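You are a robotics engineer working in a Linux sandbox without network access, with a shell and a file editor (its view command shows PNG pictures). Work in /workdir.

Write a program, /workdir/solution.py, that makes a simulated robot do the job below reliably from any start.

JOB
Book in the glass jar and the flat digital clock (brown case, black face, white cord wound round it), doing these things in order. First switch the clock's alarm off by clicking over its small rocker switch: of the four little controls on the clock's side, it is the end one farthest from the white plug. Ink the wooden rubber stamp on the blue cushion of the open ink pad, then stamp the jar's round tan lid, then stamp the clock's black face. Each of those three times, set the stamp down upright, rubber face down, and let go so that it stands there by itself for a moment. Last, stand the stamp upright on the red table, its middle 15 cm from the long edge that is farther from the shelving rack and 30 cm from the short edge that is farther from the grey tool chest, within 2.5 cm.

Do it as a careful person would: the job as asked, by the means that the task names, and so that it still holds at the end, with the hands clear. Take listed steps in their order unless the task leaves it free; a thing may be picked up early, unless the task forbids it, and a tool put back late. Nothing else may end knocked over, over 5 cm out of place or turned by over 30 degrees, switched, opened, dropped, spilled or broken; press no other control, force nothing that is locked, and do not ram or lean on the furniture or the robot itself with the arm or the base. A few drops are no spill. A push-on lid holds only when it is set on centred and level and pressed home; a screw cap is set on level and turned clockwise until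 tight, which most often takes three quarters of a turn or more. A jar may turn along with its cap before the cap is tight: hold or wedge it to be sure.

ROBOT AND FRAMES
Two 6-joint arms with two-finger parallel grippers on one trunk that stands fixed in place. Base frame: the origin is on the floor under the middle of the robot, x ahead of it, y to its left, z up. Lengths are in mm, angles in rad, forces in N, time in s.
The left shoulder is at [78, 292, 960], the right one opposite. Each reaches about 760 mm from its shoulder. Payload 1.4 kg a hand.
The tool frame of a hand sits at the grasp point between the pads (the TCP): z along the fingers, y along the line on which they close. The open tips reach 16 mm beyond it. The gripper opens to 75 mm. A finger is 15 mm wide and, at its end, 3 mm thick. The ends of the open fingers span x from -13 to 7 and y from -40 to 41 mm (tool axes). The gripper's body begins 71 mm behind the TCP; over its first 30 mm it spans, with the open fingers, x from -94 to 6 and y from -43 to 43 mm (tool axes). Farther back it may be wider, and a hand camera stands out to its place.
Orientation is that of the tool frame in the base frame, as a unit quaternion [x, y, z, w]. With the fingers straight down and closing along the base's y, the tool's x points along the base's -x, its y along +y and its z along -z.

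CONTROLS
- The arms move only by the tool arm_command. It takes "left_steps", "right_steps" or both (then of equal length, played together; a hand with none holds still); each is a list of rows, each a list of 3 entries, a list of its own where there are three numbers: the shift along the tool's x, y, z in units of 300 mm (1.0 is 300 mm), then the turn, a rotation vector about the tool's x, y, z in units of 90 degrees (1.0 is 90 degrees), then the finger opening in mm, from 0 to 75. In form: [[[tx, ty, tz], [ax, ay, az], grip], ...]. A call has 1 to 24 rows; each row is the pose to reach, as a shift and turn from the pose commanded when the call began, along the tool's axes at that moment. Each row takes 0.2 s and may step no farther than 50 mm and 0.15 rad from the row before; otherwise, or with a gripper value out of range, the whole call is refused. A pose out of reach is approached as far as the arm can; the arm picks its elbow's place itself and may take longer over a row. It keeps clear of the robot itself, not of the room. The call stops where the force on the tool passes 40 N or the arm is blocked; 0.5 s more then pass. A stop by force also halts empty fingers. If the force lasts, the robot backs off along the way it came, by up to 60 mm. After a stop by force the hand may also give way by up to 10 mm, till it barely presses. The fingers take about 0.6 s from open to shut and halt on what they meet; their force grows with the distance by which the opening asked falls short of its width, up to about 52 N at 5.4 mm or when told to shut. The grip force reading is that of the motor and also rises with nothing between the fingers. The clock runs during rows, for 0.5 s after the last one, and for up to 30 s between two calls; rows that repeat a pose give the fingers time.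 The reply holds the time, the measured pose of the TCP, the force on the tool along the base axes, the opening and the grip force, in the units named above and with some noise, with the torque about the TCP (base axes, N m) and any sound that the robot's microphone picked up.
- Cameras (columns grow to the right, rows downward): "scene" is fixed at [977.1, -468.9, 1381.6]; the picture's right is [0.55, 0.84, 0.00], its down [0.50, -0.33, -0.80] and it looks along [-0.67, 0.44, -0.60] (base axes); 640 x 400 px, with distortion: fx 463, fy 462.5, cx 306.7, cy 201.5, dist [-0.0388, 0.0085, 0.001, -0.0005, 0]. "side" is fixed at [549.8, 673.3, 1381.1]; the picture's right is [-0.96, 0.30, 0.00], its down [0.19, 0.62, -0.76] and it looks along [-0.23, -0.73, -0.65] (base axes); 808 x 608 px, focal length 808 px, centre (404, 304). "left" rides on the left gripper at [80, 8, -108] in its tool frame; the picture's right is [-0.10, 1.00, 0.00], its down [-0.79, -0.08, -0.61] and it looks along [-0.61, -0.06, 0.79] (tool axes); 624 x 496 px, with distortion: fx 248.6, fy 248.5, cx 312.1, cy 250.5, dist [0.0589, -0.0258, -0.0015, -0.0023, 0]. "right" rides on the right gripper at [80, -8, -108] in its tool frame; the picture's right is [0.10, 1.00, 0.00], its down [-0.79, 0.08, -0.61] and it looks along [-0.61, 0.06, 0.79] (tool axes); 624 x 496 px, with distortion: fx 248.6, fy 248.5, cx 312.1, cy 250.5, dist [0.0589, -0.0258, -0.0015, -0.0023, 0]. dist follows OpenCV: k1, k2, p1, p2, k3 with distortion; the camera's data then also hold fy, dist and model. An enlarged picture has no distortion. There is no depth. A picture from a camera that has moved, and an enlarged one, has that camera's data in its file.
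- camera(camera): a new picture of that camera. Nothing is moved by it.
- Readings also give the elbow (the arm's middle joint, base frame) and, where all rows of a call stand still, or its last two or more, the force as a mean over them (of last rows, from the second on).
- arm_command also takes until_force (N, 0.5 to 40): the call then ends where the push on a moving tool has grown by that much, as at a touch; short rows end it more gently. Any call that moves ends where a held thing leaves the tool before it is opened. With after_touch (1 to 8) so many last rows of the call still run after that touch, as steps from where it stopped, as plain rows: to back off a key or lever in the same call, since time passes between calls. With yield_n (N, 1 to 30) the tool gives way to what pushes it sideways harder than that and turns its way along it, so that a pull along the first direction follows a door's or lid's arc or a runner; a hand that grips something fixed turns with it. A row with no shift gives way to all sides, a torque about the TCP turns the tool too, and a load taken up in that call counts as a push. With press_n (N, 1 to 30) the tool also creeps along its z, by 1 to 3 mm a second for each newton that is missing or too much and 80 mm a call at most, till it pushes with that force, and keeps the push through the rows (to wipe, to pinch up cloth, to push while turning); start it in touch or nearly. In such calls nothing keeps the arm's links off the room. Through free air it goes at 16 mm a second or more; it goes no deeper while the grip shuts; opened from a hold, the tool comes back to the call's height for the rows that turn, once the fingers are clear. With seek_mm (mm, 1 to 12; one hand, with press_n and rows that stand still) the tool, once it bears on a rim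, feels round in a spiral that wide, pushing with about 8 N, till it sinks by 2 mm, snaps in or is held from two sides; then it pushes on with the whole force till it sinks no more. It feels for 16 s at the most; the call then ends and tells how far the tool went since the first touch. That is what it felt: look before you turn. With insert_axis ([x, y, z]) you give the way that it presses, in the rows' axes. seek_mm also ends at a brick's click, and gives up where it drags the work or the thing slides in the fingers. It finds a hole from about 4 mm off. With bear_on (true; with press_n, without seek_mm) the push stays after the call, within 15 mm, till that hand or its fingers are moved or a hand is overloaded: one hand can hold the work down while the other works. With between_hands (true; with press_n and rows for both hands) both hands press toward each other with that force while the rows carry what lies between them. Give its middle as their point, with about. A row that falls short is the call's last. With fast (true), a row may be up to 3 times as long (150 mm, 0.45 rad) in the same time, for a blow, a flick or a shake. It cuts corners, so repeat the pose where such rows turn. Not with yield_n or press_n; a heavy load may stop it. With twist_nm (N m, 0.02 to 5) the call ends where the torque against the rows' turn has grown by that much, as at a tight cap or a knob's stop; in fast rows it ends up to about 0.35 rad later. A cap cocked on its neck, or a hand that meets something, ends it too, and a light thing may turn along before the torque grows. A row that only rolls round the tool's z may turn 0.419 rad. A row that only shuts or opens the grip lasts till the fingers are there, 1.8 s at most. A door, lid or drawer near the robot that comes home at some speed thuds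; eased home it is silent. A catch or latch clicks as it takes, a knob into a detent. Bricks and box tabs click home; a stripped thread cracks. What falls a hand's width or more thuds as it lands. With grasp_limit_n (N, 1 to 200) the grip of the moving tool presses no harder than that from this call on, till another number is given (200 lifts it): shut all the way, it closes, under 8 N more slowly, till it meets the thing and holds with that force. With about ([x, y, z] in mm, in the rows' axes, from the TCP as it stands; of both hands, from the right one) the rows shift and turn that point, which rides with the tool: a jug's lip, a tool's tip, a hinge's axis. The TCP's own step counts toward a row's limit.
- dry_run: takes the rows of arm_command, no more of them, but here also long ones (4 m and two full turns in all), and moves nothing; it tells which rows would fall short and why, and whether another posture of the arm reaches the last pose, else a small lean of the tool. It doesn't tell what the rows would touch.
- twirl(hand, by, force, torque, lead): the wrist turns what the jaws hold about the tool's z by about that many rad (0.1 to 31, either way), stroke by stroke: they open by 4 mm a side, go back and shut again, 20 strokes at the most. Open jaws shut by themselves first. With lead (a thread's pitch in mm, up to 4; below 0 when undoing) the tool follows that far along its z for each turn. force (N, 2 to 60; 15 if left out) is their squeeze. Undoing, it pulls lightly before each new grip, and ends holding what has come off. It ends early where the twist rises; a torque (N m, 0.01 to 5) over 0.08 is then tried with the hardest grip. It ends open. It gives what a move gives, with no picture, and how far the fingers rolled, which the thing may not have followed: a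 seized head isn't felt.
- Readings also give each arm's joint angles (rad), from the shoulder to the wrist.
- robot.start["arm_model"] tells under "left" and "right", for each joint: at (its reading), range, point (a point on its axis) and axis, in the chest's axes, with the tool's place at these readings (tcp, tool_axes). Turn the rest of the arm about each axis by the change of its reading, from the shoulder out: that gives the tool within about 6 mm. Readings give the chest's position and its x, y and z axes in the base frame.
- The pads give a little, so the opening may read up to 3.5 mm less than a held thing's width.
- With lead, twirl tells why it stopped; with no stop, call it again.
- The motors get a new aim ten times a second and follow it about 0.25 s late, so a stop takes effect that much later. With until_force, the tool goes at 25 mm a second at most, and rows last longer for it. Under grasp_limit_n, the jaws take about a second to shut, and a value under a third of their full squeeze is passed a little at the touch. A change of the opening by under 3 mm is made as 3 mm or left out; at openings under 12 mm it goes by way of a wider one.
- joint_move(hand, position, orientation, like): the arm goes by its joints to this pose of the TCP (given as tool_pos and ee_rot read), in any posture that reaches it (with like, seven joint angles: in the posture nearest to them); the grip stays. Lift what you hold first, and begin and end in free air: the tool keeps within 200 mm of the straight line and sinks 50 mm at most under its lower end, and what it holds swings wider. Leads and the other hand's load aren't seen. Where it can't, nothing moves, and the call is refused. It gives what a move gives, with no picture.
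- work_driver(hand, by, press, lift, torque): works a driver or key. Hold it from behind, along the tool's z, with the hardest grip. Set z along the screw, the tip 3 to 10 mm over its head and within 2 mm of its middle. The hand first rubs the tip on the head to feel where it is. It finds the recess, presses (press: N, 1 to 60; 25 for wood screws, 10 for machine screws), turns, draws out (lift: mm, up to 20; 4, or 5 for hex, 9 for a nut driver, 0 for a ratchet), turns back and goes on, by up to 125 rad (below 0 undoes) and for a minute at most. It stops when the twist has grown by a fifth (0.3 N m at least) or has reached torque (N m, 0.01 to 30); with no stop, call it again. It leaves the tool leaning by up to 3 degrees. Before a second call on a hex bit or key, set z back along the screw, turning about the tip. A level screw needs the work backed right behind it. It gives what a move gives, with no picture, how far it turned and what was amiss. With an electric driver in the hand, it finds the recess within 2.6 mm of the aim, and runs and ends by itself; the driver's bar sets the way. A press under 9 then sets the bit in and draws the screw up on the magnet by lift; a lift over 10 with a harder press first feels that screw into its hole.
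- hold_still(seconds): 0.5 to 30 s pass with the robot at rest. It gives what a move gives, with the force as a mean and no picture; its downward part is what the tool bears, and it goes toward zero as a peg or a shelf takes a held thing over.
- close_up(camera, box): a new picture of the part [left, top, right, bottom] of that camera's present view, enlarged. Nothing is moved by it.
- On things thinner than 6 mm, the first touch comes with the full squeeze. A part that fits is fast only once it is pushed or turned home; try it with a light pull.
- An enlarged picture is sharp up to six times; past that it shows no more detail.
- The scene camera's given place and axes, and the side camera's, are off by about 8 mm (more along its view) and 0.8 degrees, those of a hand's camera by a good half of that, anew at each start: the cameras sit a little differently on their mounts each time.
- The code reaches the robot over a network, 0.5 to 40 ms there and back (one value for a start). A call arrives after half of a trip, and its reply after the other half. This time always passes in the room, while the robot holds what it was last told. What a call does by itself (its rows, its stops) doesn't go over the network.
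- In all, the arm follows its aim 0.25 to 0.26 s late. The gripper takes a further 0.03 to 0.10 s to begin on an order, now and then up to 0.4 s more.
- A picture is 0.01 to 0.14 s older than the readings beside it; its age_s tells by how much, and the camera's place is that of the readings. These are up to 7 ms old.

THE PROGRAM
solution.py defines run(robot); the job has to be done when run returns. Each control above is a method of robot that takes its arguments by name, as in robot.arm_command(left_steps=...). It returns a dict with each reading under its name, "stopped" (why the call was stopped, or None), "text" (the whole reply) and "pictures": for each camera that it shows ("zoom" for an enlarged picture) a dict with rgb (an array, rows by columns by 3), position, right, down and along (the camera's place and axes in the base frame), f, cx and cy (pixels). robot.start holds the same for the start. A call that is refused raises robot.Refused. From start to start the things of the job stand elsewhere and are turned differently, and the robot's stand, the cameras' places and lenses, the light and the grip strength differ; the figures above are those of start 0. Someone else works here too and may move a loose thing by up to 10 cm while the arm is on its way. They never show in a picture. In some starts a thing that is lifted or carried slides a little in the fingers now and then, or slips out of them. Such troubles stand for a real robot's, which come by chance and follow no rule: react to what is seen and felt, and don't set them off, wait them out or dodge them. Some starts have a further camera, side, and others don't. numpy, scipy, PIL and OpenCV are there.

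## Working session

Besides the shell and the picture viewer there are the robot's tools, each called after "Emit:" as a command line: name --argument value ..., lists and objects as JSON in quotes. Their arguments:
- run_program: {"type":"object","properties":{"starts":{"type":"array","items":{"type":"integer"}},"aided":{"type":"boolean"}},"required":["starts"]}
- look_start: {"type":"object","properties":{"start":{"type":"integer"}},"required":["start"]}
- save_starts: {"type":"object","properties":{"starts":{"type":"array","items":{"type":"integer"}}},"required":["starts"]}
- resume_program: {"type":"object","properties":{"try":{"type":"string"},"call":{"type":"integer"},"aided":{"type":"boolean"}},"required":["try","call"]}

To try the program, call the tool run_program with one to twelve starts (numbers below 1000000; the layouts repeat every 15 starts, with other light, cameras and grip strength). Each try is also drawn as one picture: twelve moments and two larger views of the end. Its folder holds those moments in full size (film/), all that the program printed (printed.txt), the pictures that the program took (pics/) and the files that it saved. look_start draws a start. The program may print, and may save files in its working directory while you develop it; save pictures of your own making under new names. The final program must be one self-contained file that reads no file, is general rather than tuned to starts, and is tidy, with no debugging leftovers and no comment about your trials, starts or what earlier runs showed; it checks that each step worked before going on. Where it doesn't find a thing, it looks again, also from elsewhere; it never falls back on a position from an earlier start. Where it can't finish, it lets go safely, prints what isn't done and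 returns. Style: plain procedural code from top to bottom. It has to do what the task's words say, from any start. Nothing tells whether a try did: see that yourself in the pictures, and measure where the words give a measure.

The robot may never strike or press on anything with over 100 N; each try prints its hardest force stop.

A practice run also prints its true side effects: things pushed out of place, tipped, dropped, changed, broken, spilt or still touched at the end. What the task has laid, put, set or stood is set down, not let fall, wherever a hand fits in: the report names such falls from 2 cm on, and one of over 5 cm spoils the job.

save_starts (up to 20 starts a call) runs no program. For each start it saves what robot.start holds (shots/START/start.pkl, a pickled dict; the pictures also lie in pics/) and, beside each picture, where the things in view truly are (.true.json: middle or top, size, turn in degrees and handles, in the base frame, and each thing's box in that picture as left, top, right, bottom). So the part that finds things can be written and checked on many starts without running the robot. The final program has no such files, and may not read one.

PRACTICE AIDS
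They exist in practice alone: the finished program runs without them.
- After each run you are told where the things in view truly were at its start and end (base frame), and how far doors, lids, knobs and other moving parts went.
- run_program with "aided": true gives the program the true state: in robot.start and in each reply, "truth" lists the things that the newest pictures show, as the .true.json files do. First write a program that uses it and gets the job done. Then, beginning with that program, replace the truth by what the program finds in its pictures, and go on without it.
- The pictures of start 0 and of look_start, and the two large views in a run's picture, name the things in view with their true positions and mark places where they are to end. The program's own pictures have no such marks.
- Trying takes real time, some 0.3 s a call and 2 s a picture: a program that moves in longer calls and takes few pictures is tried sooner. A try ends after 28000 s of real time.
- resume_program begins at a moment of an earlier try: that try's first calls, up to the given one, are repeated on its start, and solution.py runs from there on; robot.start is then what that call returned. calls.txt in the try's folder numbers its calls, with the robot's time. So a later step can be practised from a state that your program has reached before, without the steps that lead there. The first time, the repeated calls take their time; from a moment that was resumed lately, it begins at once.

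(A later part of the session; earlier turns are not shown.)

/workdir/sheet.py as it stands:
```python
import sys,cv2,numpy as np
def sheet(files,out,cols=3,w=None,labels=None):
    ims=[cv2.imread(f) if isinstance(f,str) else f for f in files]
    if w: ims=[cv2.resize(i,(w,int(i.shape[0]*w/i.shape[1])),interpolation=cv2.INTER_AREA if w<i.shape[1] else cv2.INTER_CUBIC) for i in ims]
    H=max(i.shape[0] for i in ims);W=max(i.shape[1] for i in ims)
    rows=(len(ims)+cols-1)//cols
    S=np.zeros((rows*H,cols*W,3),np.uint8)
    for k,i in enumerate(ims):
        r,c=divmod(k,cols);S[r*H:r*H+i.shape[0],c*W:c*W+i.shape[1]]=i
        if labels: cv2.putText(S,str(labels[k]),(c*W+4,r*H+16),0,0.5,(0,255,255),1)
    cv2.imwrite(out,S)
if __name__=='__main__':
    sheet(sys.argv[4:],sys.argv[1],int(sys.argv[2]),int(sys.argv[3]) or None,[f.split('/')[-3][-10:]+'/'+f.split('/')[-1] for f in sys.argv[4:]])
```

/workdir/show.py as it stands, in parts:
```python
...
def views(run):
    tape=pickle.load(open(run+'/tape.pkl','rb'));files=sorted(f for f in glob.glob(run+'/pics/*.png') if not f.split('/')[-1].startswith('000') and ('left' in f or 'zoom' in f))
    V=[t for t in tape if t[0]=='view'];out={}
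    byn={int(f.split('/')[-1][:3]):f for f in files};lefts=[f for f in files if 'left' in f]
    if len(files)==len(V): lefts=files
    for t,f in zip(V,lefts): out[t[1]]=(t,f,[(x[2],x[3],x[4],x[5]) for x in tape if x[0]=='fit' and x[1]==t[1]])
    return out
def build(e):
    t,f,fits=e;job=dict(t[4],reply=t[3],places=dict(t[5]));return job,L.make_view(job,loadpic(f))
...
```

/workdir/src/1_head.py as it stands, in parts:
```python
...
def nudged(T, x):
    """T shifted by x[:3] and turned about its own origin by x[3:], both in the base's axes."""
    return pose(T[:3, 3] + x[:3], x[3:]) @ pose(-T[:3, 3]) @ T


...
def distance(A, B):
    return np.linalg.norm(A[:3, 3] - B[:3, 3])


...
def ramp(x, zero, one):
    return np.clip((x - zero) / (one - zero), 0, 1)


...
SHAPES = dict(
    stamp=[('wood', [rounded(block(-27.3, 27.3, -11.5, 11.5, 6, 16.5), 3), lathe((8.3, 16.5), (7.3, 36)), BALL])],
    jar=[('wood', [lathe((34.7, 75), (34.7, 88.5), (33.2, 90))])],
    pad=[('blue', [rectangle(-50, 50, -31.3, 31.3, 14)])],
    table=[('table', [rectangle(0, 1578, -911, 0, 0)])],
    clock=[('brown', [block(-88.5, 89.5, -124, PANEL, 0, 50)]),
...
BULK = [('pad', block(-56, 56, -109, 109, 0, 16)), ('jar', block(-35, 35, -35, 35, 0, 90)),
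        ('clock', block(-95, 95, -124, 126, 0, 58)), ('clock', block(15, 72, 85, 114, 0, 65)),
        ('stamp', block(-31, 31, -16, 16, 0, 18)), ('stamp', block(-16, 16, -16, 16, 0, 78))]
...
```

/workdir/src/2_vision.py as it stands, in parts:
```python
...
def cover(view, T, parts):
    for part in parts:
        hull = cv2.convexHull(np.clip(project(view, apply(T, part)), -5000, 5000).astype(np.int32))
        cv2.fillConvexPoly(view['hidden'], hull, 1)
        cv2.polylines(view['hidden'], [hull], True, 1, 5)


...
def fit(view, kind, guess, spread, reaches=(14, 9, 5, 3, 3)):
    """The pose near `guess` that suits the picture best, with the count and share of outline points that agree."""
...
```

View /workdir/runs/014_start0/film.png

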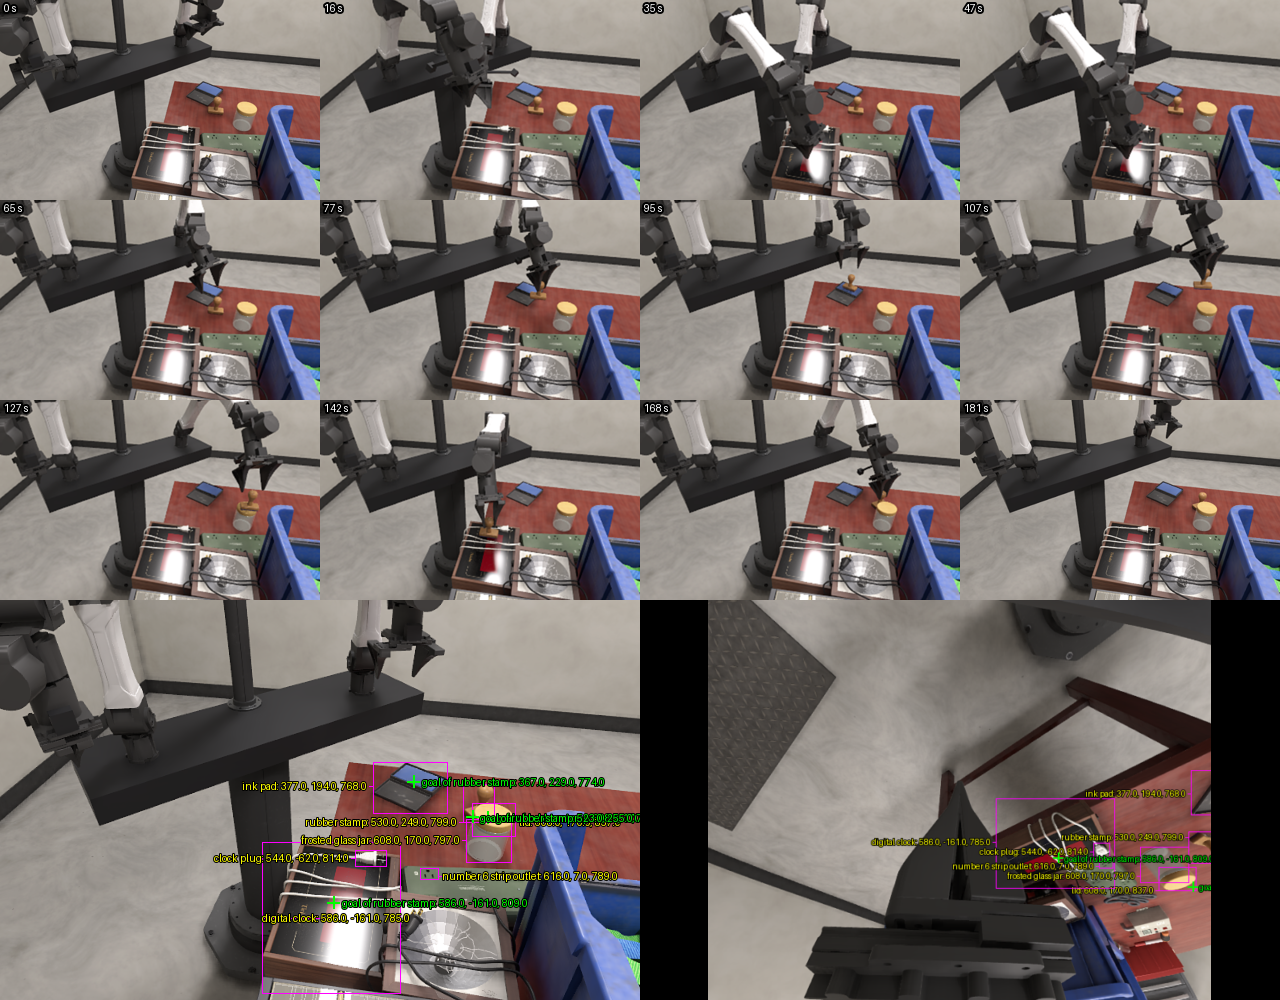

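```bash
cd /workdir && awk '/TRY clock 132/,/TRY clock 175/' runs/014_start7/log.txt | cut -c1-200 | sed -n '18,75p'; cat show.py
```

```text
  movel 3 (648.9 197.8 942.5 yaw 0.4 lean 43.8) err [-1.7  0.2 -7.6] [ 0.1  0.7 -0.1] F [ 2.3 -0.6 -1. ] w 29.8 t 143.0 # 136
  look 35 # 137
   held stamp (644.8 198.1 878.7 yaw -79.2 lean 0.8) 82 0.81
   in hand: knob [-2.2 -0.7 -5.2] axis [-43.5  -1. ] w 29.8 [('rubber st', [649.0, 204.0, 906.0], 100.0, 1, None)]
 travel 1 [3]
  movel 11 (530.9 -59.1 938.6 yaw -54.9 lean 43.5) err [3.8 3.7 2.5] [-0.9 -0.2  0.2] F [-5.4  2.3 -2.3] w 29.8 t 145.8 # 138
  look 36 # 139
   held stamp (533.5 -55.2 885.0 yaw -135.6 lean 1.5) 72 0.71
   best9 stamp (535.1 -58.0 883.2 yaw -137.9 lean 5.5) 79 0.8
   in hand: knob [-2.3  0.  -5.3] axis [-43.2  -0.1] w 29.8 [('rubber st', [538.0, -44.0, 913.0], 46.0, 2, None)]
   near clock (617.1 -142.9 772.0 yaw 42.7 lean 0.4) 176 0.43
   best4 clock (617.2 -143.2 771.8 yaw 42.7 lean 0.5) 177 0.43
 travel 1 [1]
  movel 3 (564.6 -104.2 891.1 yaw -56.9 lean 43.2) err [-1.1 -3.9  2.5] [-0.5 -0.2 -0.7] F [-11.9   9.   -2.9] w 29.8 t 147.6 # 140
  look 37 # 141
   held stamp (562.7 -107.3 837.2 yaw -138.8 lean 1.0) 76 0.75
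   best9 stamp (562.5 -107.0 837.4 yaw -139.0 lean 1.0) 80 0.78
   in hand: knob [-2.2  0.6 -5. ] axis [-43.    0.7] w 29.8 [('rubber st', [564.0, -91.0, 855.0], 43.0, 2, None)]
   near clock (621.5 -144.7 779.2 yaw 43.0 lean 2.6) 178 0.32
   best4 clock (629.1 -156.5 773.7 yaw 43.6 lean 3.6) 146 0.26
  movel 1 (564.1 -104.4 884.4 yaw -56.7 lean 43.0) err [-0.2  0.2 -8.3] [ 0.2  0.5 -0.3] F [10.5 -6.6  1.1] w 29.8 t 148.9 # 142
  movel 1 (564.1 -104.4 884.4 yaw -56.7 lean 43.0) err [-0.8  1.4 -7.8] [0.5 0.5 0.1] F [ 4.3 -2.2 -2.1] w 29.8 t 149.6 # 143
  movel 1 (564.1 -104.4 884.4 yaw -56.7 lean 43.0) err [0.5 0.4 8.1] [ 0.  -0.3  0.1] F [-12.   10.2  -1.6] w 29.8 t 150.3 # 144
  movel 1 (564.1 -104.4 884.4 yaw -56.7 lean 43.0) err [-0.4  2.1 -6.1] [0.4 0.5 0.2] F [ 9.8 -7.4  0. ] w 29.8 t 151.0 # 145
  movel 1 (564.1 -104.4 884.4 yaw -56.7 lean 43.0) err [-0.2 -0.3 -4.9] [0.2 0.1 0.1] F [ 7.3 -4.7 -2. ] w 29.8 t 151.7 # 146
  movel 1 (564.1 -104.4 884.4 yaw -56.7 lean 43.0) err [ 0.7 -0.7  2.6] [-0.1 -0.3  0.2] F [ 7.8 -4.6 -1.5] w 29.8 t 152.6 # 147
  movel 2 (564.8 -105.1 884.5 yaw -56.7 lean 43.3) err [-0.5  0.6 -0.9] [ 0.2  0.1 -0.1] F [ 6.6 -4.7 -0.6] w 29.8 t 153.5 # 148
  movel 2 (564.3 -104.5 881.1 yaw -56.9 lean 43.0) err [-0.3  0.  -0.2] [-0.   0.2 -0. ] F [ 7.5 -4.4  0.4] w 29.8 t 154.4 # 149
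  movel 2 (564.0 -104.5 878.4 yaw -56.7 lean 42.9) err [0.  0.  2.4] [0. 0. 0.] F [ 1.5 -1.7 -0.5] w 29.8 t 155.3 # 150
  movel 2 (564.0 -104.5 878.3 yaw -56.7 lean 42.9) err [-0.2 -0.3 -1. ] [0. 0. 0.] F [ 7.9 -5.2  0. ] w 29.8 t 156.2 # 151
  movel 2 (563.8 -104.8 874.8 yaw -56.7 lean 42.9) err [ 1.3 -1.4  1.6] [-0.4 -0.4  0. ] F [ 9.7 -6.   0.2] w 29.8 t 157.1 # 152
  movel 2 (564.9 -105.9 873.9 yaw -56.8 lean 43.5) err [ 0.6 -0.3  2.8] [-0.1 -0.2 -0. ] F [10.7 -7.3  0.9] w 29.8 t 158.1 # 153
  movel 2 (565.2 -105.8 874.2 yaw -56.9 lean 43.7) err [ 0.2 -0.8  1.7] [-0.1 -0.1 -0. ] F [-0.5  1.5 -1.1] w 29.8 t 159.2 # 154
  lowered [11.6  8.2  5.5  5.4  1.9  1.   1.3  0.5] [-0.5  1.5 -1.1]
  look 38 # 155
   held stamp (566.0 -105.7 820.1 yaw -138.2 lean 1.6) 75 0.74
   best9 stamp (567.3 -107.6 819.0 yaw -138.5 lean 2.7) 74 0.76
   in hand: knob [-2.7  0.  -5.2] axis [-42.6  -0.2] w 29.8 [('rubber st', [570.0, -92.0, 846.0], 45.0, 1, None)]
   near clock (617.3 -143.9 771.1 yaw 42.8 lean 1.9) 174 0.29
   best4 clock (631.2 -156.8 768.1 yaw 42.2 lean 0.8) 133 0.21
LOST clock
NOT SET clock True
  movel 3 (565.4 -106.6 900.9 yaw -57.0 lean 43.8) err [-0.1  0.7  6.2] [-0.6 -0.5  0. ] F [-6.7  5.5 -1.3] w 29.8 t 160.9 # 156
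TRY clock 160.9
  movel 2 (549.7 -93.4 956.0 yaw -57.2 lean 44.6) err [  1.4  -0.1 -14.3] [0.9 1.1 0. ] F [-3.4  2.  -2.1] w 29.8 t 161.8 # 157
 travel 1 [104]
  movel 8 (430.0 80.0 1000.0 yaw -30.7 lean 15.0) err [-3.5 -3.7  1.1] [-0.1  0.3 -0.8] F [ 2.3 -1.1 -0.9] w 29.8 t 163.9 # 158
  look 39 # 159
   held stamp (403.2 90.8 951.9 yaw -113.9 lean 26.9) 84 0.85
   in hand: knob [-1.9  0.  -5.4] axis [-41.6  -0.4] w 29.8 [('rubber st', [419.0, 86.0, 980.0], 68.0, 28, None)]
   best4 clock (400.5 -133.5 766.4 yaw 16.9 lean 0.0) 7 0.01
 travel 1 [122]
  movel 5 (340.0 160.0 960.0 yaw -26.6 lean 40.0) err [-1.3  2.3  3.4] [ 0.5 -0.1  0.7] F [ 2.5 -2.7  2.6] w 29.8 t 165.9 # 160
  look 40 # 161
   held stamp (335.8 164.7 907.3 yaw -106.7 lean 1.8) 82 0.82
   in hand: knob [-2.  -0.1 -5.3] axis [-41.5  -0.5] w 29.8 [('rubber st', [338.0, 166.0, 937.0], 74.0, 3, None)]
   best4 clock (594.5 -130.4 765.1 yaw 130.6 lean 0.2) 43 0.23
 travel 1 [125]
"""python3 show.py RUN n1 n2 ... [crop=x0,y0,x1,y1] [s=scale] [c=cols] : overlays of logged fits"""
import lib,sys,pickle,json,glob,cv2,numpy as np
from sheet import sheet
L=lib.load('4')
def loadpic(f):
    p=json.load(open(f.replace('.png','.json')));p['rgb']=cv2.imread(f)[...,::-1].copy();return p
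def views(run):
    tape=pickle.load(open(run+'/tape.pkl','rb'));files=sorted(f for f in glob.glob(run+'/pics/*.png') if not f.split('/')[-1].startswith('000') and ('left' in f or 'zoom' in f))
    V=[t for t in tape if t[0]=='view'];out={}
    byn={int(f.split('/')[-1][:3]):f for f in files};lefts=[f for f in files if 'left' in f]
    if len(files)==len(V): lefts=files
    for t,f in zip(V,lefts): out[t[1]]=(t,f,[(x[2],x[3],x[4],x[5]) for x in tape if x[0]=='fit' and x[1]==t[1]])
    return out
def build(e):
    t,f,fits=e;job=dict(t[4],reply=t[3],places=dict(t[5]));return job,L.make_view(job,loadpic(f))
if __name__=='__main__':
    run=glob.glob('runs/'+sys.argv[1]+'*')[0];o=dict(a.split('=') for a in sys.argv[2:] if '=' in a);V=views(run);ims=[];lab=[];s=float(o.get('s',1))
    for n in [int(a) for a in sys.argv[2:] if '=' not in a]:
        job,v=build(V[n]);im=lib.draw(L,v,[(k,T) for k,T,c,sh in V[n][2]] if 'raw' not in o else [],s)
        if 'crop' in o: x0,y0,x1,y1=[int(int(a)*s) for a in o['crop'].split(',')];im=im[y0:y1,x0:x1]
        ims.append(im);lab.append('%d '%n+' '.join('%s %d %.2f'%(k,c,sh) for k,T,c,sh in V[n][2]))
    sheet(ims,'v/a.png',int(o.get('c',3)),None,lab)
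```

```bash
cd /workdir && python3 show.py 014_start7 36 37 38 c=2 s=1.2 && grep -n "survey\|^hand\|^lens" runs/014_start7/log.txt | cut -c1-330
```

```text
7:lens [-5.2  0.5  0.4] 237 212
20:hand [ 2.6  2.6 -0. ] 765.77 0.9 [ 2.1 -1.   2.5 -1.3  2.2 -1.3 -0.6 -1.1 -1.1]
36:hand [ 0.4 -0.3  0.1] 766.0 0.93 [ 2.  -1.2  2.2 -2.5  2.5 -0.2  0.5 -1.3 -2. ]
37:survey {'pad': '(482.3 84.5 766.0 yaw 120.2 lean 0.0)', 'jar': '(642.3 193.0 766.0 yaw -9.1 lean 0.0)', 'stamp': '(528.9 167.8 766.0 yaw 41.0 lean 0.0)', 'table': '(243.6 185.3 766.0 yaw 43.4 lean 0.0)', 'clock': '(613.0 -137.2 766.0 yaw 43.0 lean 0.0)'}
```

View /workdir/v/a.png

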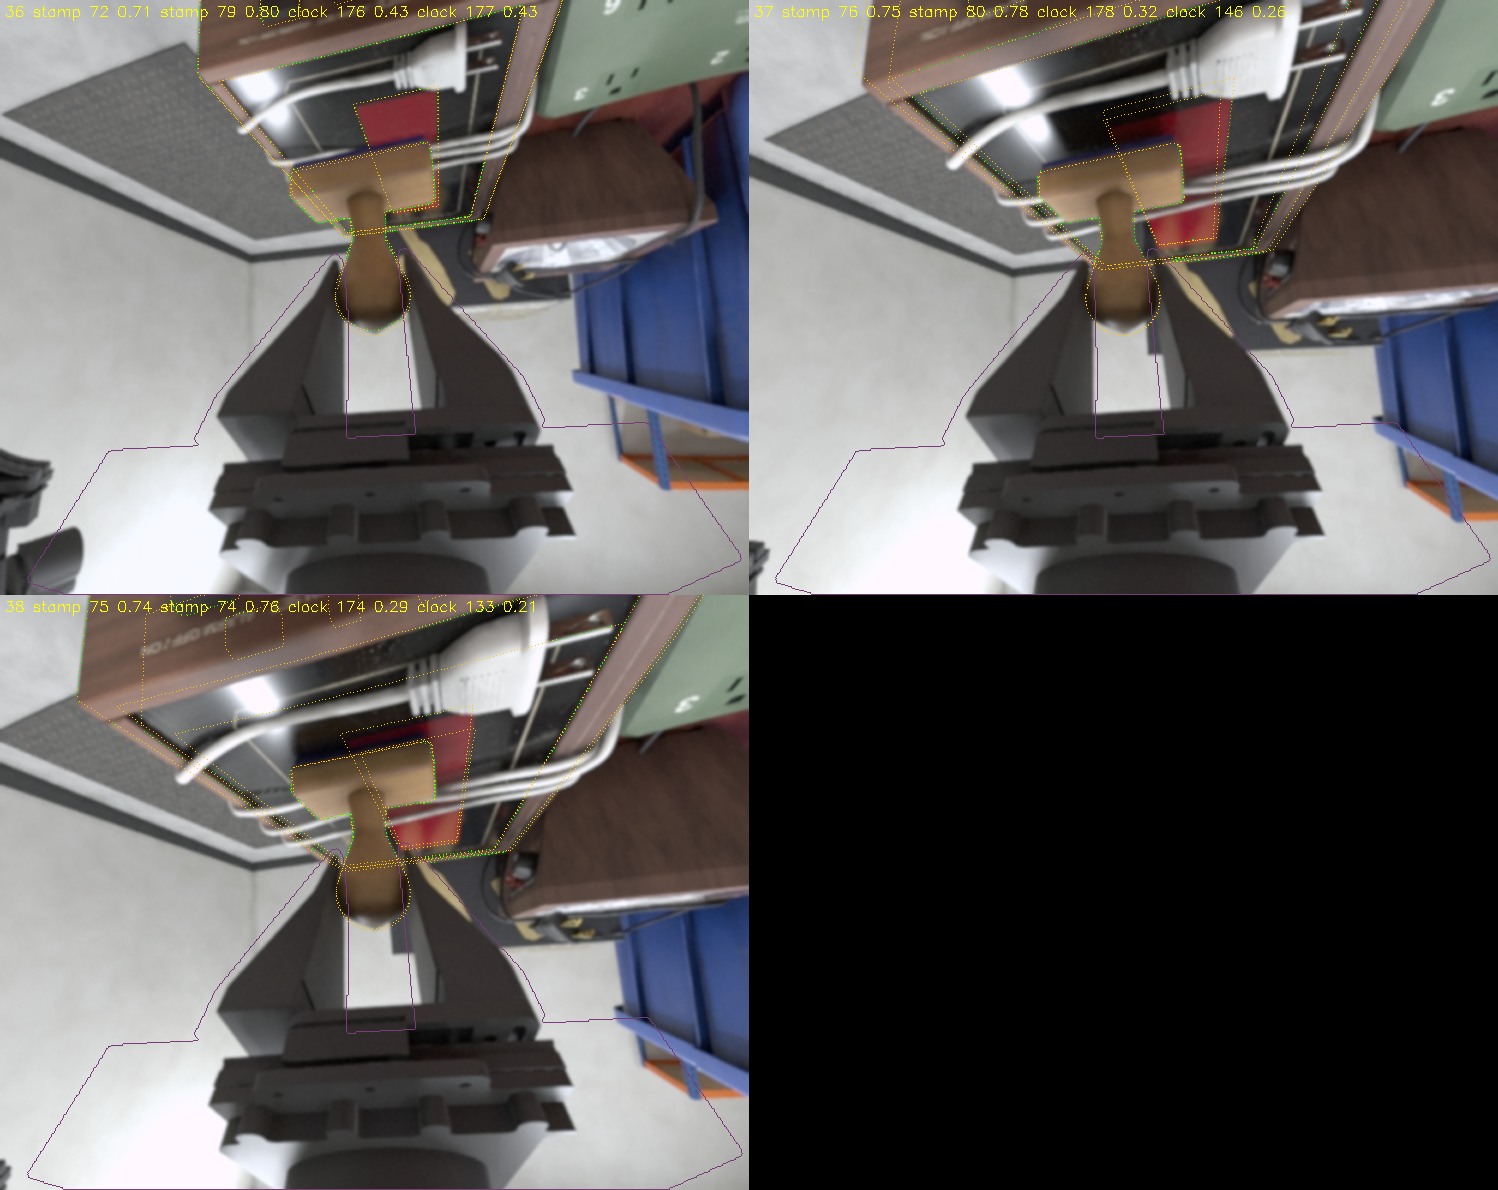

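```bash
cd /workdir && cat > t1.py <<'E'
import show,lib,cv2,numpy as np,glob
from sheet import sheet
L=show.L
V=show.views('runs/014_start7')
job,v=show.build(V[38])
hue,sat,val=cv2.split(cv2.cvtColor(v['image'],cv2.COLOR_RGB2HSV));hue=(hue+60)%360-60
for n,(x,y) in dict(rim_top=(250,20),rim_right=(500,110),rim_right2=(470,170),rim_left=(130,140),rim_far=(350,220),face=(450,120),disp=(375,120),disp2=(360,190),disp3=(340,112),strip=(580,100),floor=(100,200)).items(): print(n,hue[y,x].round(),sat[y,x].round(2),val[y,x].round(2))
ims=[np.uint8(np.dstack([v[k]]*3)*255)[:260] for k in('brown','display','white')]+[np.uint8(np.clip(v['image'],0,1)*255)[:260,:,::-1]]
cv2.imwrite('v/a.png',np.vstack([np.hstack(ims[:2]),np.hstack(ims[2:])]))
E
python3 t1.py; cat lib.py
```

```text
rim_top 18.0 0.52 0.21
rim_right 11.0 0.23 0.5
rim_right2 18.0 0.42 0.16
rim_left 43.0 0.01 0.39
rim_far 20.0 0.38 0.31
face 69.0 0.02 0.21
disp -3.0 0.56 0.4
disp2 -7.0 0.79 0.45
disp3 -12.0 0.97 0.13
strip 114.0 0.16 0.49
floor 75.0 0.02 0.65
"""dev helper: load src/*.py into a namespace"""
import glob,types,sys
def load(upto='9'):
    m=types.ModuleType('lib');m.__dict__['__name__']='lib'
    src=''.join(open(f).read() for f in sorted(glob.glob('/workdir/src/*.py')) if f.split('/')[-1][0]<=upto)
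    open('/tmp/libsrc.py','w').write(src)
    exec(compile(src,'/tmp/libsrc.py','exec'),m.__dict__)
    return m
import cv2,numpy as np
def draw(L,view,items,scale=1.5,gain=None):
    im=view['image'][...,::-1]
    im=np.clip((im*(gain or 1))**0.8*255,0,255).astype(np.uint8)
    im=cv2.resize(im,None,fx=scale,fy=scale,interpolation=cv2.INTER_CUBIC)
    for c in cv2.findContours(view['hidden'],cv2.RETR_LIST,cv2.CHAIN_APPROX_NONE)[0]: cv2.polylines(im,[np.int32(c*scale)],True,(120,60,120))
    for kind,T in items:
        m,_=L.match_outline(view,kind,T,3);r=L.edge_misfit(view,m,T) if len(m) else []
        for col,parts in L.SHAPES[kind]:
            P,N=L.outline(view,T,parts)
            if len(P):
                for a in np.clip(L.project(view,L.apply(T,P)),-99,9999): cv2.circle(im,(int((a[0]+.5)*scale),int((a[1]+.5)*scale)),0,(0,200,255),-1)
        for a,e in zip(m,r):
            if abs(e)<1.5: cv2.circle(im,(int((a[5]+.5)*scale),int((a[6]+.5)*scale)),1 if scale>1.9 else 0,(0,255,0),-1)
    return im
```

View /workdir/v/a.png

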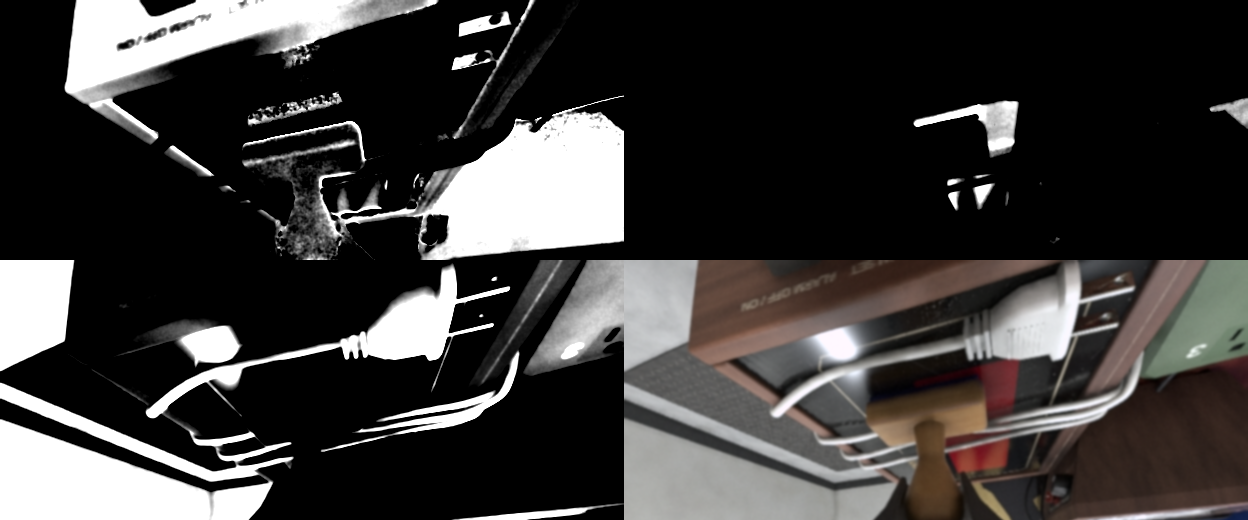

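```bash
cd /workdir && awk '/TRY pad/,/TRY clock/' runs/014_start0/log.txt | grep -v "held stamp\|best9\|^  look\|travel" | sed -e "s/\[('rubber st', /T /" -e 's/, None)\]//' | cut -c1-150
```

```text
TRY pad 59.7
PLAN pad [ 20.   40.    0.  -15.5] 0.3
  movel 23 (450.5 137.7 871.4 yaw -0.6 lean 40.0) err [-5.1 -8.6 -1.7] [ 6.3 -3.4 -1.4] F [-2.6  1.3 -2.3] w 75.0 t 64.9 # 53
  movel 2 (450.5 137.7 871.4 yaw -0.6 lean 40.0) err [-0.2  0.9 -0.3] [-0.3 -0.3 -0. ] F [ 1.8 -2.  -3.7] w 75.0 t 65.9 # 54
   near stamp (495.1 139.5 764.3 yaw 45.0 lean 0.1) 82 0.88
  movel 4 (481.3 139.6 837.7 yaw -0.6 lean 40.0) err [ 0.2 -0.8  9. ] [-0.5 -0.3  0.6] F [-5.4  1.   1.6] w 75.0 t 67.3 # 56
  movel 1 (481.3 139.6 837.7 yaw -0.6 lean 40.0) err [ 0.2 -0.2  0.1] [-0.1  0.4 -0.4] F [-6.5  2.2  0.7] w 75.0 t 68.0 # 57
   near stamp (495.4 140.4 762.7 yaw 45.2 lean 0.2) 91 0.79
  movel 2 (494.4 140.4 820.8 yaw -0.6 lean 40.0) err [-1.7 -0.1 -1.5] [ 0.2  0.  -0.1] F [-4.4  1.   0.2] w 75.0 t 69.1 # 59
  movel 1 (494.4 140.4 820.8 yaw -0.6 lean 40.0) err [ 2.2 -0.2  1.7] [-0.1 -0.6  0. ] F [-4.2  1.8  0.7] w 75.0 t 69.8 # 60
  movel 1 (494.4 140.4 820.8 yaw -0.6 lean 40.0) err [ 1.7 -1.   1.5] [-0.1 -0.5  0. ] F [-1.3  0.5  2.2] w 75.0 t 70.6 # 61
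  movel 1 (494.4 140.4 820.8 yaw -0.6 lean 40.0) err [-0.4  0.1  0.2] [ 0.   0.1 -0.1] F [-2.3  0.8  1.6] w 75.0 t 71.3 # 62
   near stamp (495.1 140.1 763.2 yaw 44.8 lean 0.1) 104 0.79
  grip 0 29.8 25.8 at [493.7 140.3 820.7] F [-1.3  0.1  0.3]
  movel 3 (493.7 140.3 845.7 yaw -0.6 lean 39.8) err [ -3.8   2.9 -14.5] [0.7 1.8 0.1] F [-1.6  0.3 -3.2] w 29.8 t 75.3 # 65
   in hand: knob [-3.1 -0.3 -2.7] axis [-39.3   0.3] w 29.8 T [490.0, 145.0, 809.0], -135.0, 2
  movel 3 (489.9 143.2 890.0 yaw -1.1 lean 38.0) err [0.  1.5 0.7] [-0.  -0.1  0.1] F [ 0.5 -0.3 -4.4] w 29.8 t 76.7 # 67
  movel 7 (330.6 247.8 890.0 yaw -33.3 lean 39.3) err [ 3.2 -0.2  5.2] [-0.3  1.1 -0.8] F [ 3.9 -1.8 -1.1] w 29.8 t 78.6 # 68
   in hand: knob [-1.2 -0.2 -5.3] axis [-38.3   0.2] w 29.8 T [334.0, 248.0, 872.0], -167.0, 1
   near pad (363.3 231.0 768.2 yaw 15.9 lean 0.4) 96 0.99
  movel 2 (365.5 230.0 854.7 yaw -29.7 lean 38.3) err [-1.9  2.9 -0.7] [-0.4 -0.3 -0.1] F [-2.7  0.7  1. ] w 29.8 t 79.8 # 70
   in hand: knob [-1.4 -0.6 -5.2] axis [-38.    0.3] w 29.8 T [365.0, 235.0, 831.0], -163.0, 1
   near pad (362.2 228.8 767.4 yaw 16.1 lean 0.5) 118 0.95
  movel 1 (364.3 228.2 846.9 yaw -29.9 lean 38.0) err [-0.7 -0.1 -1.5] [ 0.5  0.1 -0. ] F [-1.8  1.4  1.1] w 29.8 t 80.7 # 72
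  movel 2 (363.6 228.1 842.9 yaw -30.3 lean 37.7) err [ 0.  -1.5  0.3] [-0.1  0.2 -0. ] F [ 1.8  1.5 -0.4] w 29.8 t 81.7 # 73
  movel 2 (363.7 226.7 840.7 yaw -30.2 lean 37.6) err [ 1.7 -0.8  2.2] [-0.  -0.3 -0.1] F [-0.8  0.9  1.4] w 29.8 t 82.6 # 74
  movel 2 (365.1 226.6 840.4 yaw -30.4 lean 37.8) err [ 0.8 -0.4  1.5] [-0.   0.   0.1] F [-0.5  0.4  0.9] w 29.8 t 83.6 # 75
  movel 2 (365.4 226.8 839.4 yaw -30.3 lean 37.8) err [ 1.2 -0.8  0.3] [-0.1 -0.2 -0. ] F [-0.8  0.5  2.3] w 29.8 t 84.5 # 76
  movel 2 (365.5 227.1 837.2 yaw -30.3 lean 38.1) err [-0.  -0.6 -0.4] [0.1 0.1 0.2] F [-0.4 -0.3  1.9] w 29.8 t 85.5 # 77
  movel 2 (365.3 226.8 834.3 yaw -30.2 lean 37.9) err [1.7 0.3 2.1] [-0.1 -0.7  0. ] F [-2.5 -0.3  2.6] w 29.8 t 86.6 # 78
  movel 2 (365.9 227.6 833.9 yaw -30.4 lean 38.6) err [ 2.4 -0.9  2.2] [-0.2 -0.3 -0. ] F [-0.5 -0.7  4. ] w 29.8 t 87.6 # 79
  movel 3 (365.2 227.9 833.6 yaw -30.4 lean 39.0) err [ 3.7 -1.7  2.6] [-0.2 -0.5 -0.1] F [ 3.8 -1.8  4. ] w 29.8 t 88.7 # 80
  lowered [ 7.5  5.3  5.   4.   1.8 -1.1 -1.5 -1.8 -1.7] [ 3.8 -1.8  4. ]
   in hand: knob [-2.6 -0.2 -3.5] axis [-38.6   0.5] w 29.8 T [370.0, 227.0, 813.0], -163.0, 0
   near pad (362.2 230.0 766.9 yaw 16.4 lean 0.5) 131 0.97
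  release at [ 6.3 -5.9 -1.8] T [370.0, 227.0, 813.0], -163.0, 0
  grip 75 74.8 0.1 at [369.3 225.8 836.6] F [ 0.8 -0.1  0.5]
  movel 5 (332.9 245.5 886.7 yaw -30.5 lean 39.5) err [-5.6  3.2 -9.4] [ 0.4  1.9 -0.1] F [ 1.9 -0.8 -0.3] w 74.8 t 92.2 # 83
   near stamp (369.9 226.8 779.6 yaw 16.9 lean 0.1) 78 0.87
   near pad (363.2 230.0 767.8 yaw 15.9 lean 0.3) 86 0.98
STOOD pad [ 5.6 -5.  -2.1] T [371.0, 227.0, 813.0], -163.0, 0, None), ('ink pad', [367.0, 229.0, 774.0], -163.0, None, None), ('ink pad', [377.0, 194.
TRY jar 94.8
PLAN jar [-20.  40.  60.  24.] 0.3
  movel 1 (334.2 250.3 887.5 yaw -33.3 lean 40.0) err [-1.9 -0.4 -0.9] [-0.1  0.3  0.1] F [-4.1 -0.7 -2.6] w 74.8 t 96.1 # 86
   near stamp (370.6 227.0 779.4 yaw 16.4 lean 0.3) 79 0.85
  movel 4 (359.0 234.6 852.8 yaw -33.3 lean 40.0) err [-1.5  1.8  3.8] [ 0.  -0.4 -0.1] F [-4.9  0.4  1.3] w 74.8 t 97.6 # 88
  movel 1 (359.0 234.6 852.8 yaw -33.3 lean 40.0) err [ 0.2 -1.  -0.5] [-0.  -0.3 -0.3] F [-0.4  0.8  2.3] w 74.8 t 98.4 # 89
   near stamp (368.9 225.3 779.8 yaw 16.5 lean 0.3) 100 0.85
  movel 2 (368.0 225.9 837.9 yaw -33.3 lean 40.0) err [-0.5  1.1 -0.9] [ 0.1 -0.   0.5] F [-6.5 -0.2  0.7] w 74.8 t 99.8 # 91
  movel 1 (368.0 225.9 837.9 yaw -33.3 lean 40.0) err [ 0.6  0.  -0.2] [ 0.  -0.2  0.2] F [-1.8  1.8  1.3] w 74.8 t 100.5 # 92
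   near stamp (370.0 224.3 779.0 yaw 16.3 lean 0.5) 106 0.82
  grip 0 30.2 26.3 at [368.5 224.9 837.5] F [-1.6  0.4  0.9]
  movel 3 (368.5 224.9 862.5 yaw -33.2 lean 40.1) err [-3.5 -0.1 -5.2] [ 0.2  0.9 -0. ] F [-0.2  0.4 -4.7] w 30.2 t 104.5 # 95
   in hand: knob [-1.7 -0.  -3.7] axis [-39.6  -0.2] w 30.2 T [366.0, 227.0, 833.0], -163.0, 1
  movel 9 (563.2 166.5 966.1 yaw -0.9 lean 39.6) err [2.6 0.  8.3] [ 0.8 -2.1  0.4] F [-5.6  3.1 -2.7] w 30.2 t 107.0 # 97
   in hand: knob [-0.7 -0.1 -5.2] axis [-39.2  -0.8] w 30.2 T [567.0, 169.0, 951.0], -131.0, 2
   near jar (607.9 167.5 765.9 yaw 0.6 lean 0.1) 63 0.94
  movel 3 (610.7 167.5 928.9 yaw -1.4 lean 39.2) err [-2.3 -2.1  2.5] [-0.4 -0.2  0.4] F [-5.7  1.4 -0.6] w 30.2 t 108.2 # 99
   in hand: knob [-0.5  0.3 -5.5] axis [-39.1  -0.6] w 30.2 T [608.0, 165.0, 908.0], -132.0, 1
   near jar (608.5 170.5 765.7 yaw 0.4 lean 0.1) 78 0.94
  movel 1 (611.5 170.0 921.6 yaw -2.4 lean 39.1) err [-1.4 -1.2 -0.9] [ 0.3  0.6 -0. ] F [ 2.4 -0.5  0. ] w 30.2 t 109.4 # 101
  movel 2 (610.2 168.9 918.2 yaw -2.6 lean 38.5) err [ 1.2 -0.3  2.4] [-0.1 -0.5 -0. ] F [-2.3 -0.1  0.2] w 30.2 t 110.3 # 102
  movel 2 (611.4 168.6 918.1 yaw -2.6 lean 39.0) err [ 1.6 -0.4  1.8] [-0.  -0.1 -0. ] F [-2.2 -0.1  1.8] w 30.2 t 111.3 # 103
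  movel 2 (612.6 168.6 917.4 yaw -2.6 lean 39.1) err [ 0.2 -0.2 -0.5] [0. 0. 0.] F [-0.2 -0.3  1.1] w 30.2 t 112.2 # 104
  movel 2 (612.6 168.7 914.4 yaw -2.6 lean 39.1) err [0.3 0.7 0.2] [-0.1 -0.1 -0. ] F [ 2.4 -1.8  2.1] w 30.2 t 113.2 # 105
  movel 2 (612.9 169.4 912.1 yaw -2.5 lean 39.2) err [1.3 0.1 0.6] [ 0.1 -0.2  0.2] F [-5.4  0.2  0.6] w 30.2 t 114.1 # 106
  movel 2 (613.2 169.7 910.2 yaw -2.4 lean 39.4) err [ 3.2 -0.4  2.7] [-0.2 -0.6 -0.2] F [ 7.3 -3.2  3.3] w 30.2 t 115.1 # 107
  movel 4 (611.6 170.0 910.4 yaw -2.5 lean 40.1) err [ 4.1 -0.8  2.3] [-0.2 -0.8  0.1] F [ 5.8 -2.3  3.3] w 30.2 t 116.4 # 108
  movel 3 (612.4 169.8 910.2 yaw -2.2 lean 40.9) err [ 2.4 -0.5  2.8] [-0.2 -0.7 -0.1] F [ 5.4 -2.3  1.9] w 30.2 t 117.6 # 109
  lowered [8.1 8.  7.3 4.3 2.  0.1 0.3 0.1 0.4] [ 5.4 -2.3  1.9]
   in hand: knob [-0.1  0.3 -5.3] axis [-38.8  -0.6] w 30.2 T [615.0, 168.0, 889.0], -134.0, 1
   near jar (607.6 170.7 765.8 yaw 0.6 lean 0.1) 79 0.95
  release at [ 6.8 -1.5 -0.2] T [615.0, 168.0, 889.0], -134.0, 1
  grip 75 75.0 0.0 at [614.5 168.8 913.2] F [ 1.  -0.2  0.2]
  movel 5 (571.4 171.7 961.8 yaw -2.3 lean 41.7) err [ -3.    3.4 -15.7] [ 0.6  2.7 -0.1] F [ 6.5 -0.5  0.4] w 75.0 t 121.1 # 112
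   near stamp (615.0 166.1 855.8 yaw 47.4 lean 0.3) 80 0.86
   near jar (607.5 167.7 766.9 yaw 0.1 lean 0.1) 51 0.93
STOOD jar [ 7.5 -1.6 -1. ] T [616.0, 168.0, 889.0], -133.0, 0, None), ('lid', [608.0, 170.0, 837.0], -135.0, 0
TRY clock 123.6
```

```bash
cd /workdir && cat > t2.py <<'E'
import show,lib,cv2,numpy as np,glob,sys
L=show.L
data=[]
for run in sorted(glob.glob('runs/014*')+glob.glob('runs/013*')):
    V=show.views(run)
    for n,e in V.items():
        if 'zoom' in e[1]: continue
        fs=[f for f in e[2] if f[0]=='clock' and f[2]>100]
        if not fs or 'clock' not in e[0][5]: continue
        job,v=show.build(e)
        held=[f for f in e[2] if f[0]=='stamp']
        if held: L.cover(v,held[-1][1],L.SHAPES['stamp'][0][1]+[L.BULK[-2][1]])
        data.append((run[5:],n,v,e[0][5]['clock'],max(fs,key=lambda f:f[2]*f[3]),bool(held)))
print(len(data))
def maps(v,b,inner,d):
    hue,sat,value=cv2.split(cv2.cvtColor(v['image'],cv2.COLOR_RGB2HSV));hue=(hue+60)%360-60
    band=lambda a,b,c,d,dull,rich:L.ramp(hue,a,b)*L.ramp(hue,d,c)*L.ramp(sat,dull,rich)*L.ramp(value,.04,.08)
    v['brown']=band(*b);v['not brown']=1-band(*inner);v['display']=band(*d)
B0=(7,12,25,30,.2,.33);D0=(-25,-18,-2,4,.4,.6)
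for b,i,d in [(B0,B0,D0),((7,12,25,30,.1,.2),)*2+(D0,),((5,11,25,30,.1,.2),(-5,3,30,40,.08,.2),D0),((5,11,25,30,.1,.2),(-5,3,30,40,.08,.2),(-30,-20,0,8,.2,.4)),((5,11,28,36,.08,.18),(-5,3,30,40,.06,.15),(-30,-20,0,8,.15,.35))]:
    S=[];W=[]
    rng=np.random.default_rng(0)
    for run,n,v,last,f,h in data:
        maps(v,b,i,d)
        g=L.fit(v,'clock',f[1],[8,8,4,.012,.012,.08]);S.append((g['share'],h))
        a=rng.uniform(0,6.3);r=rng.uniform(35,100)
        w=L.fit(v,'clock',L.nudged(f[1],np.array([r*np.cos(a),r*np.sin(a),0,0,0,rng.normal()*.2])),[8,8,4,.012,.012,.08])
        if L.distance(w['pose'],g['pose'])>15: W.append(w['share'])
    S=np.array(S)
    print('held',np.percentile(S[S[:,1]==1,0],[0,10,50]).round(2),'free',np.percentile(S[S[:,1]==0,0],[0,10,50]).round(2),'wrong',np.percentile(W,[50,90,100]).round(2))
E
time python3 t2.py
```

```text
85
held [0.29 0.37 0.45] free [0.42 0.44 0.52] wrong [0.16 0.26 0.46]
held [0.59 0.61 0.67] free [0.45 0.47 0.52] wrong [0.14 0.24 0.42]
held [0.55 0.57 0.63] free [0.39 0.41 0.46] wrong [0.14 0.25 0.33]
held [0.56 0.58 0.63] free [0.35 0.41 0.46] wrong [0.14 0.26 0.33]
held [0.54 0.57 0.62] free [0.39 0.4  0.43] wrong [0.13 0.23 0.32]
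real	0m30.341s
user	0m28.608s
sys	0m2.038s
```

```bash
cd /workdir && python3 - <<'E'
import re
s=open('t2.py').read()
s=re.sub(r"for b,i,d in \[.*\]:","for b,i,d in [((7,12,25,30,.1,.2),)*2+(D0,),((7,12,25,30,.06,.16),)*2+(D0,),((7,12,25,30,.13,.23),)*2+(D0,),((9,13,25,30,.1,.2),)*2+(D0,),((9,13,28,34,.1,.2),)*2+(D0,),((7,12,25,30,.1,.2),)*2+((-30,-20,0,8,.25,.45),)]:",s)
open('t2.py','w').write(s)
E
python3 t2.py; grep -n "near clock\|look" runs/014_start5/log.txt | head -24 | paste - - | cut -c1-130; python3 show.py 014_start5 3 6 10 12 c=2
```

```text
85
held [0.59 0.61 0.67] free [0.45 0.47 0.52] wrong [0.14 0.24 0.42]
held [0.58 0.6  0.66] free [0.44 0.45 0.5 ] wrong [0.14 0.25 0.39]
held [0.5  0.61 0.67] free [0.45 0.49 0.52] wrong [0.14 0.25 0.42]
held [0.51 0.61 0.66] free [0.46 0.49 0.52] wrong [0.15 0.24 0.44]
held [0.48 0.6  0.65] free [0.47 0.48 0.52] wrong [0.14 0.24 0.41]
held [0.61 0.63 0.67] free [0.46 0.48 0.53] wrong [0.14 0.24 0.42]
3:  look 1 # 2	6:  look 2 # 4
41:  look 3 # 7	42:   near clock (620.5 -126.6 763.7 yaw 45.1 lean 0.6) 332 0.63
43:  look 4 # 8	60:  look 5 # 22
61:   near clock (622.5 -126.2 762.9 yaw 45.7 lean 0.7) 273 0.49	65:  look 6 # 25
66:   near clock (621.6 -124.7 761.3 yaw 46.0 lean 0.9) 290 0.51	69:  look 7 # 27
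70:   near clock (622.1 -124.8 761.5 yaw 45.9 lean 0.8) 291 0.51	73:  look 8 # 29
74:   near clock (621.9 -124.2 761.7 yaw 45.9 lean 0.8) 291 0.51	77:  look 9 # 31
78:   near clock (622.1 -125.1 762.2 yaw 45.7 lean 0.7) 285 0.5	81:  look 10 # 33
82:   near clock (621.2 -126.0 762.2 yaw 45.7 lean 0.7) 276 0.48	85:  look 11 # 35
86:   near clock (621.5 -126.6 762.9 yaw 45.8 lean 0.7) 286 0.5	97:  look 12 # 44
98:   near clock (619.1 -126.0 763.0 yaw 45.0 lean 0.7) 333 0.63	99:  look 13 # 45
107:  look 14 # 49	111:  look 15 # 52
```

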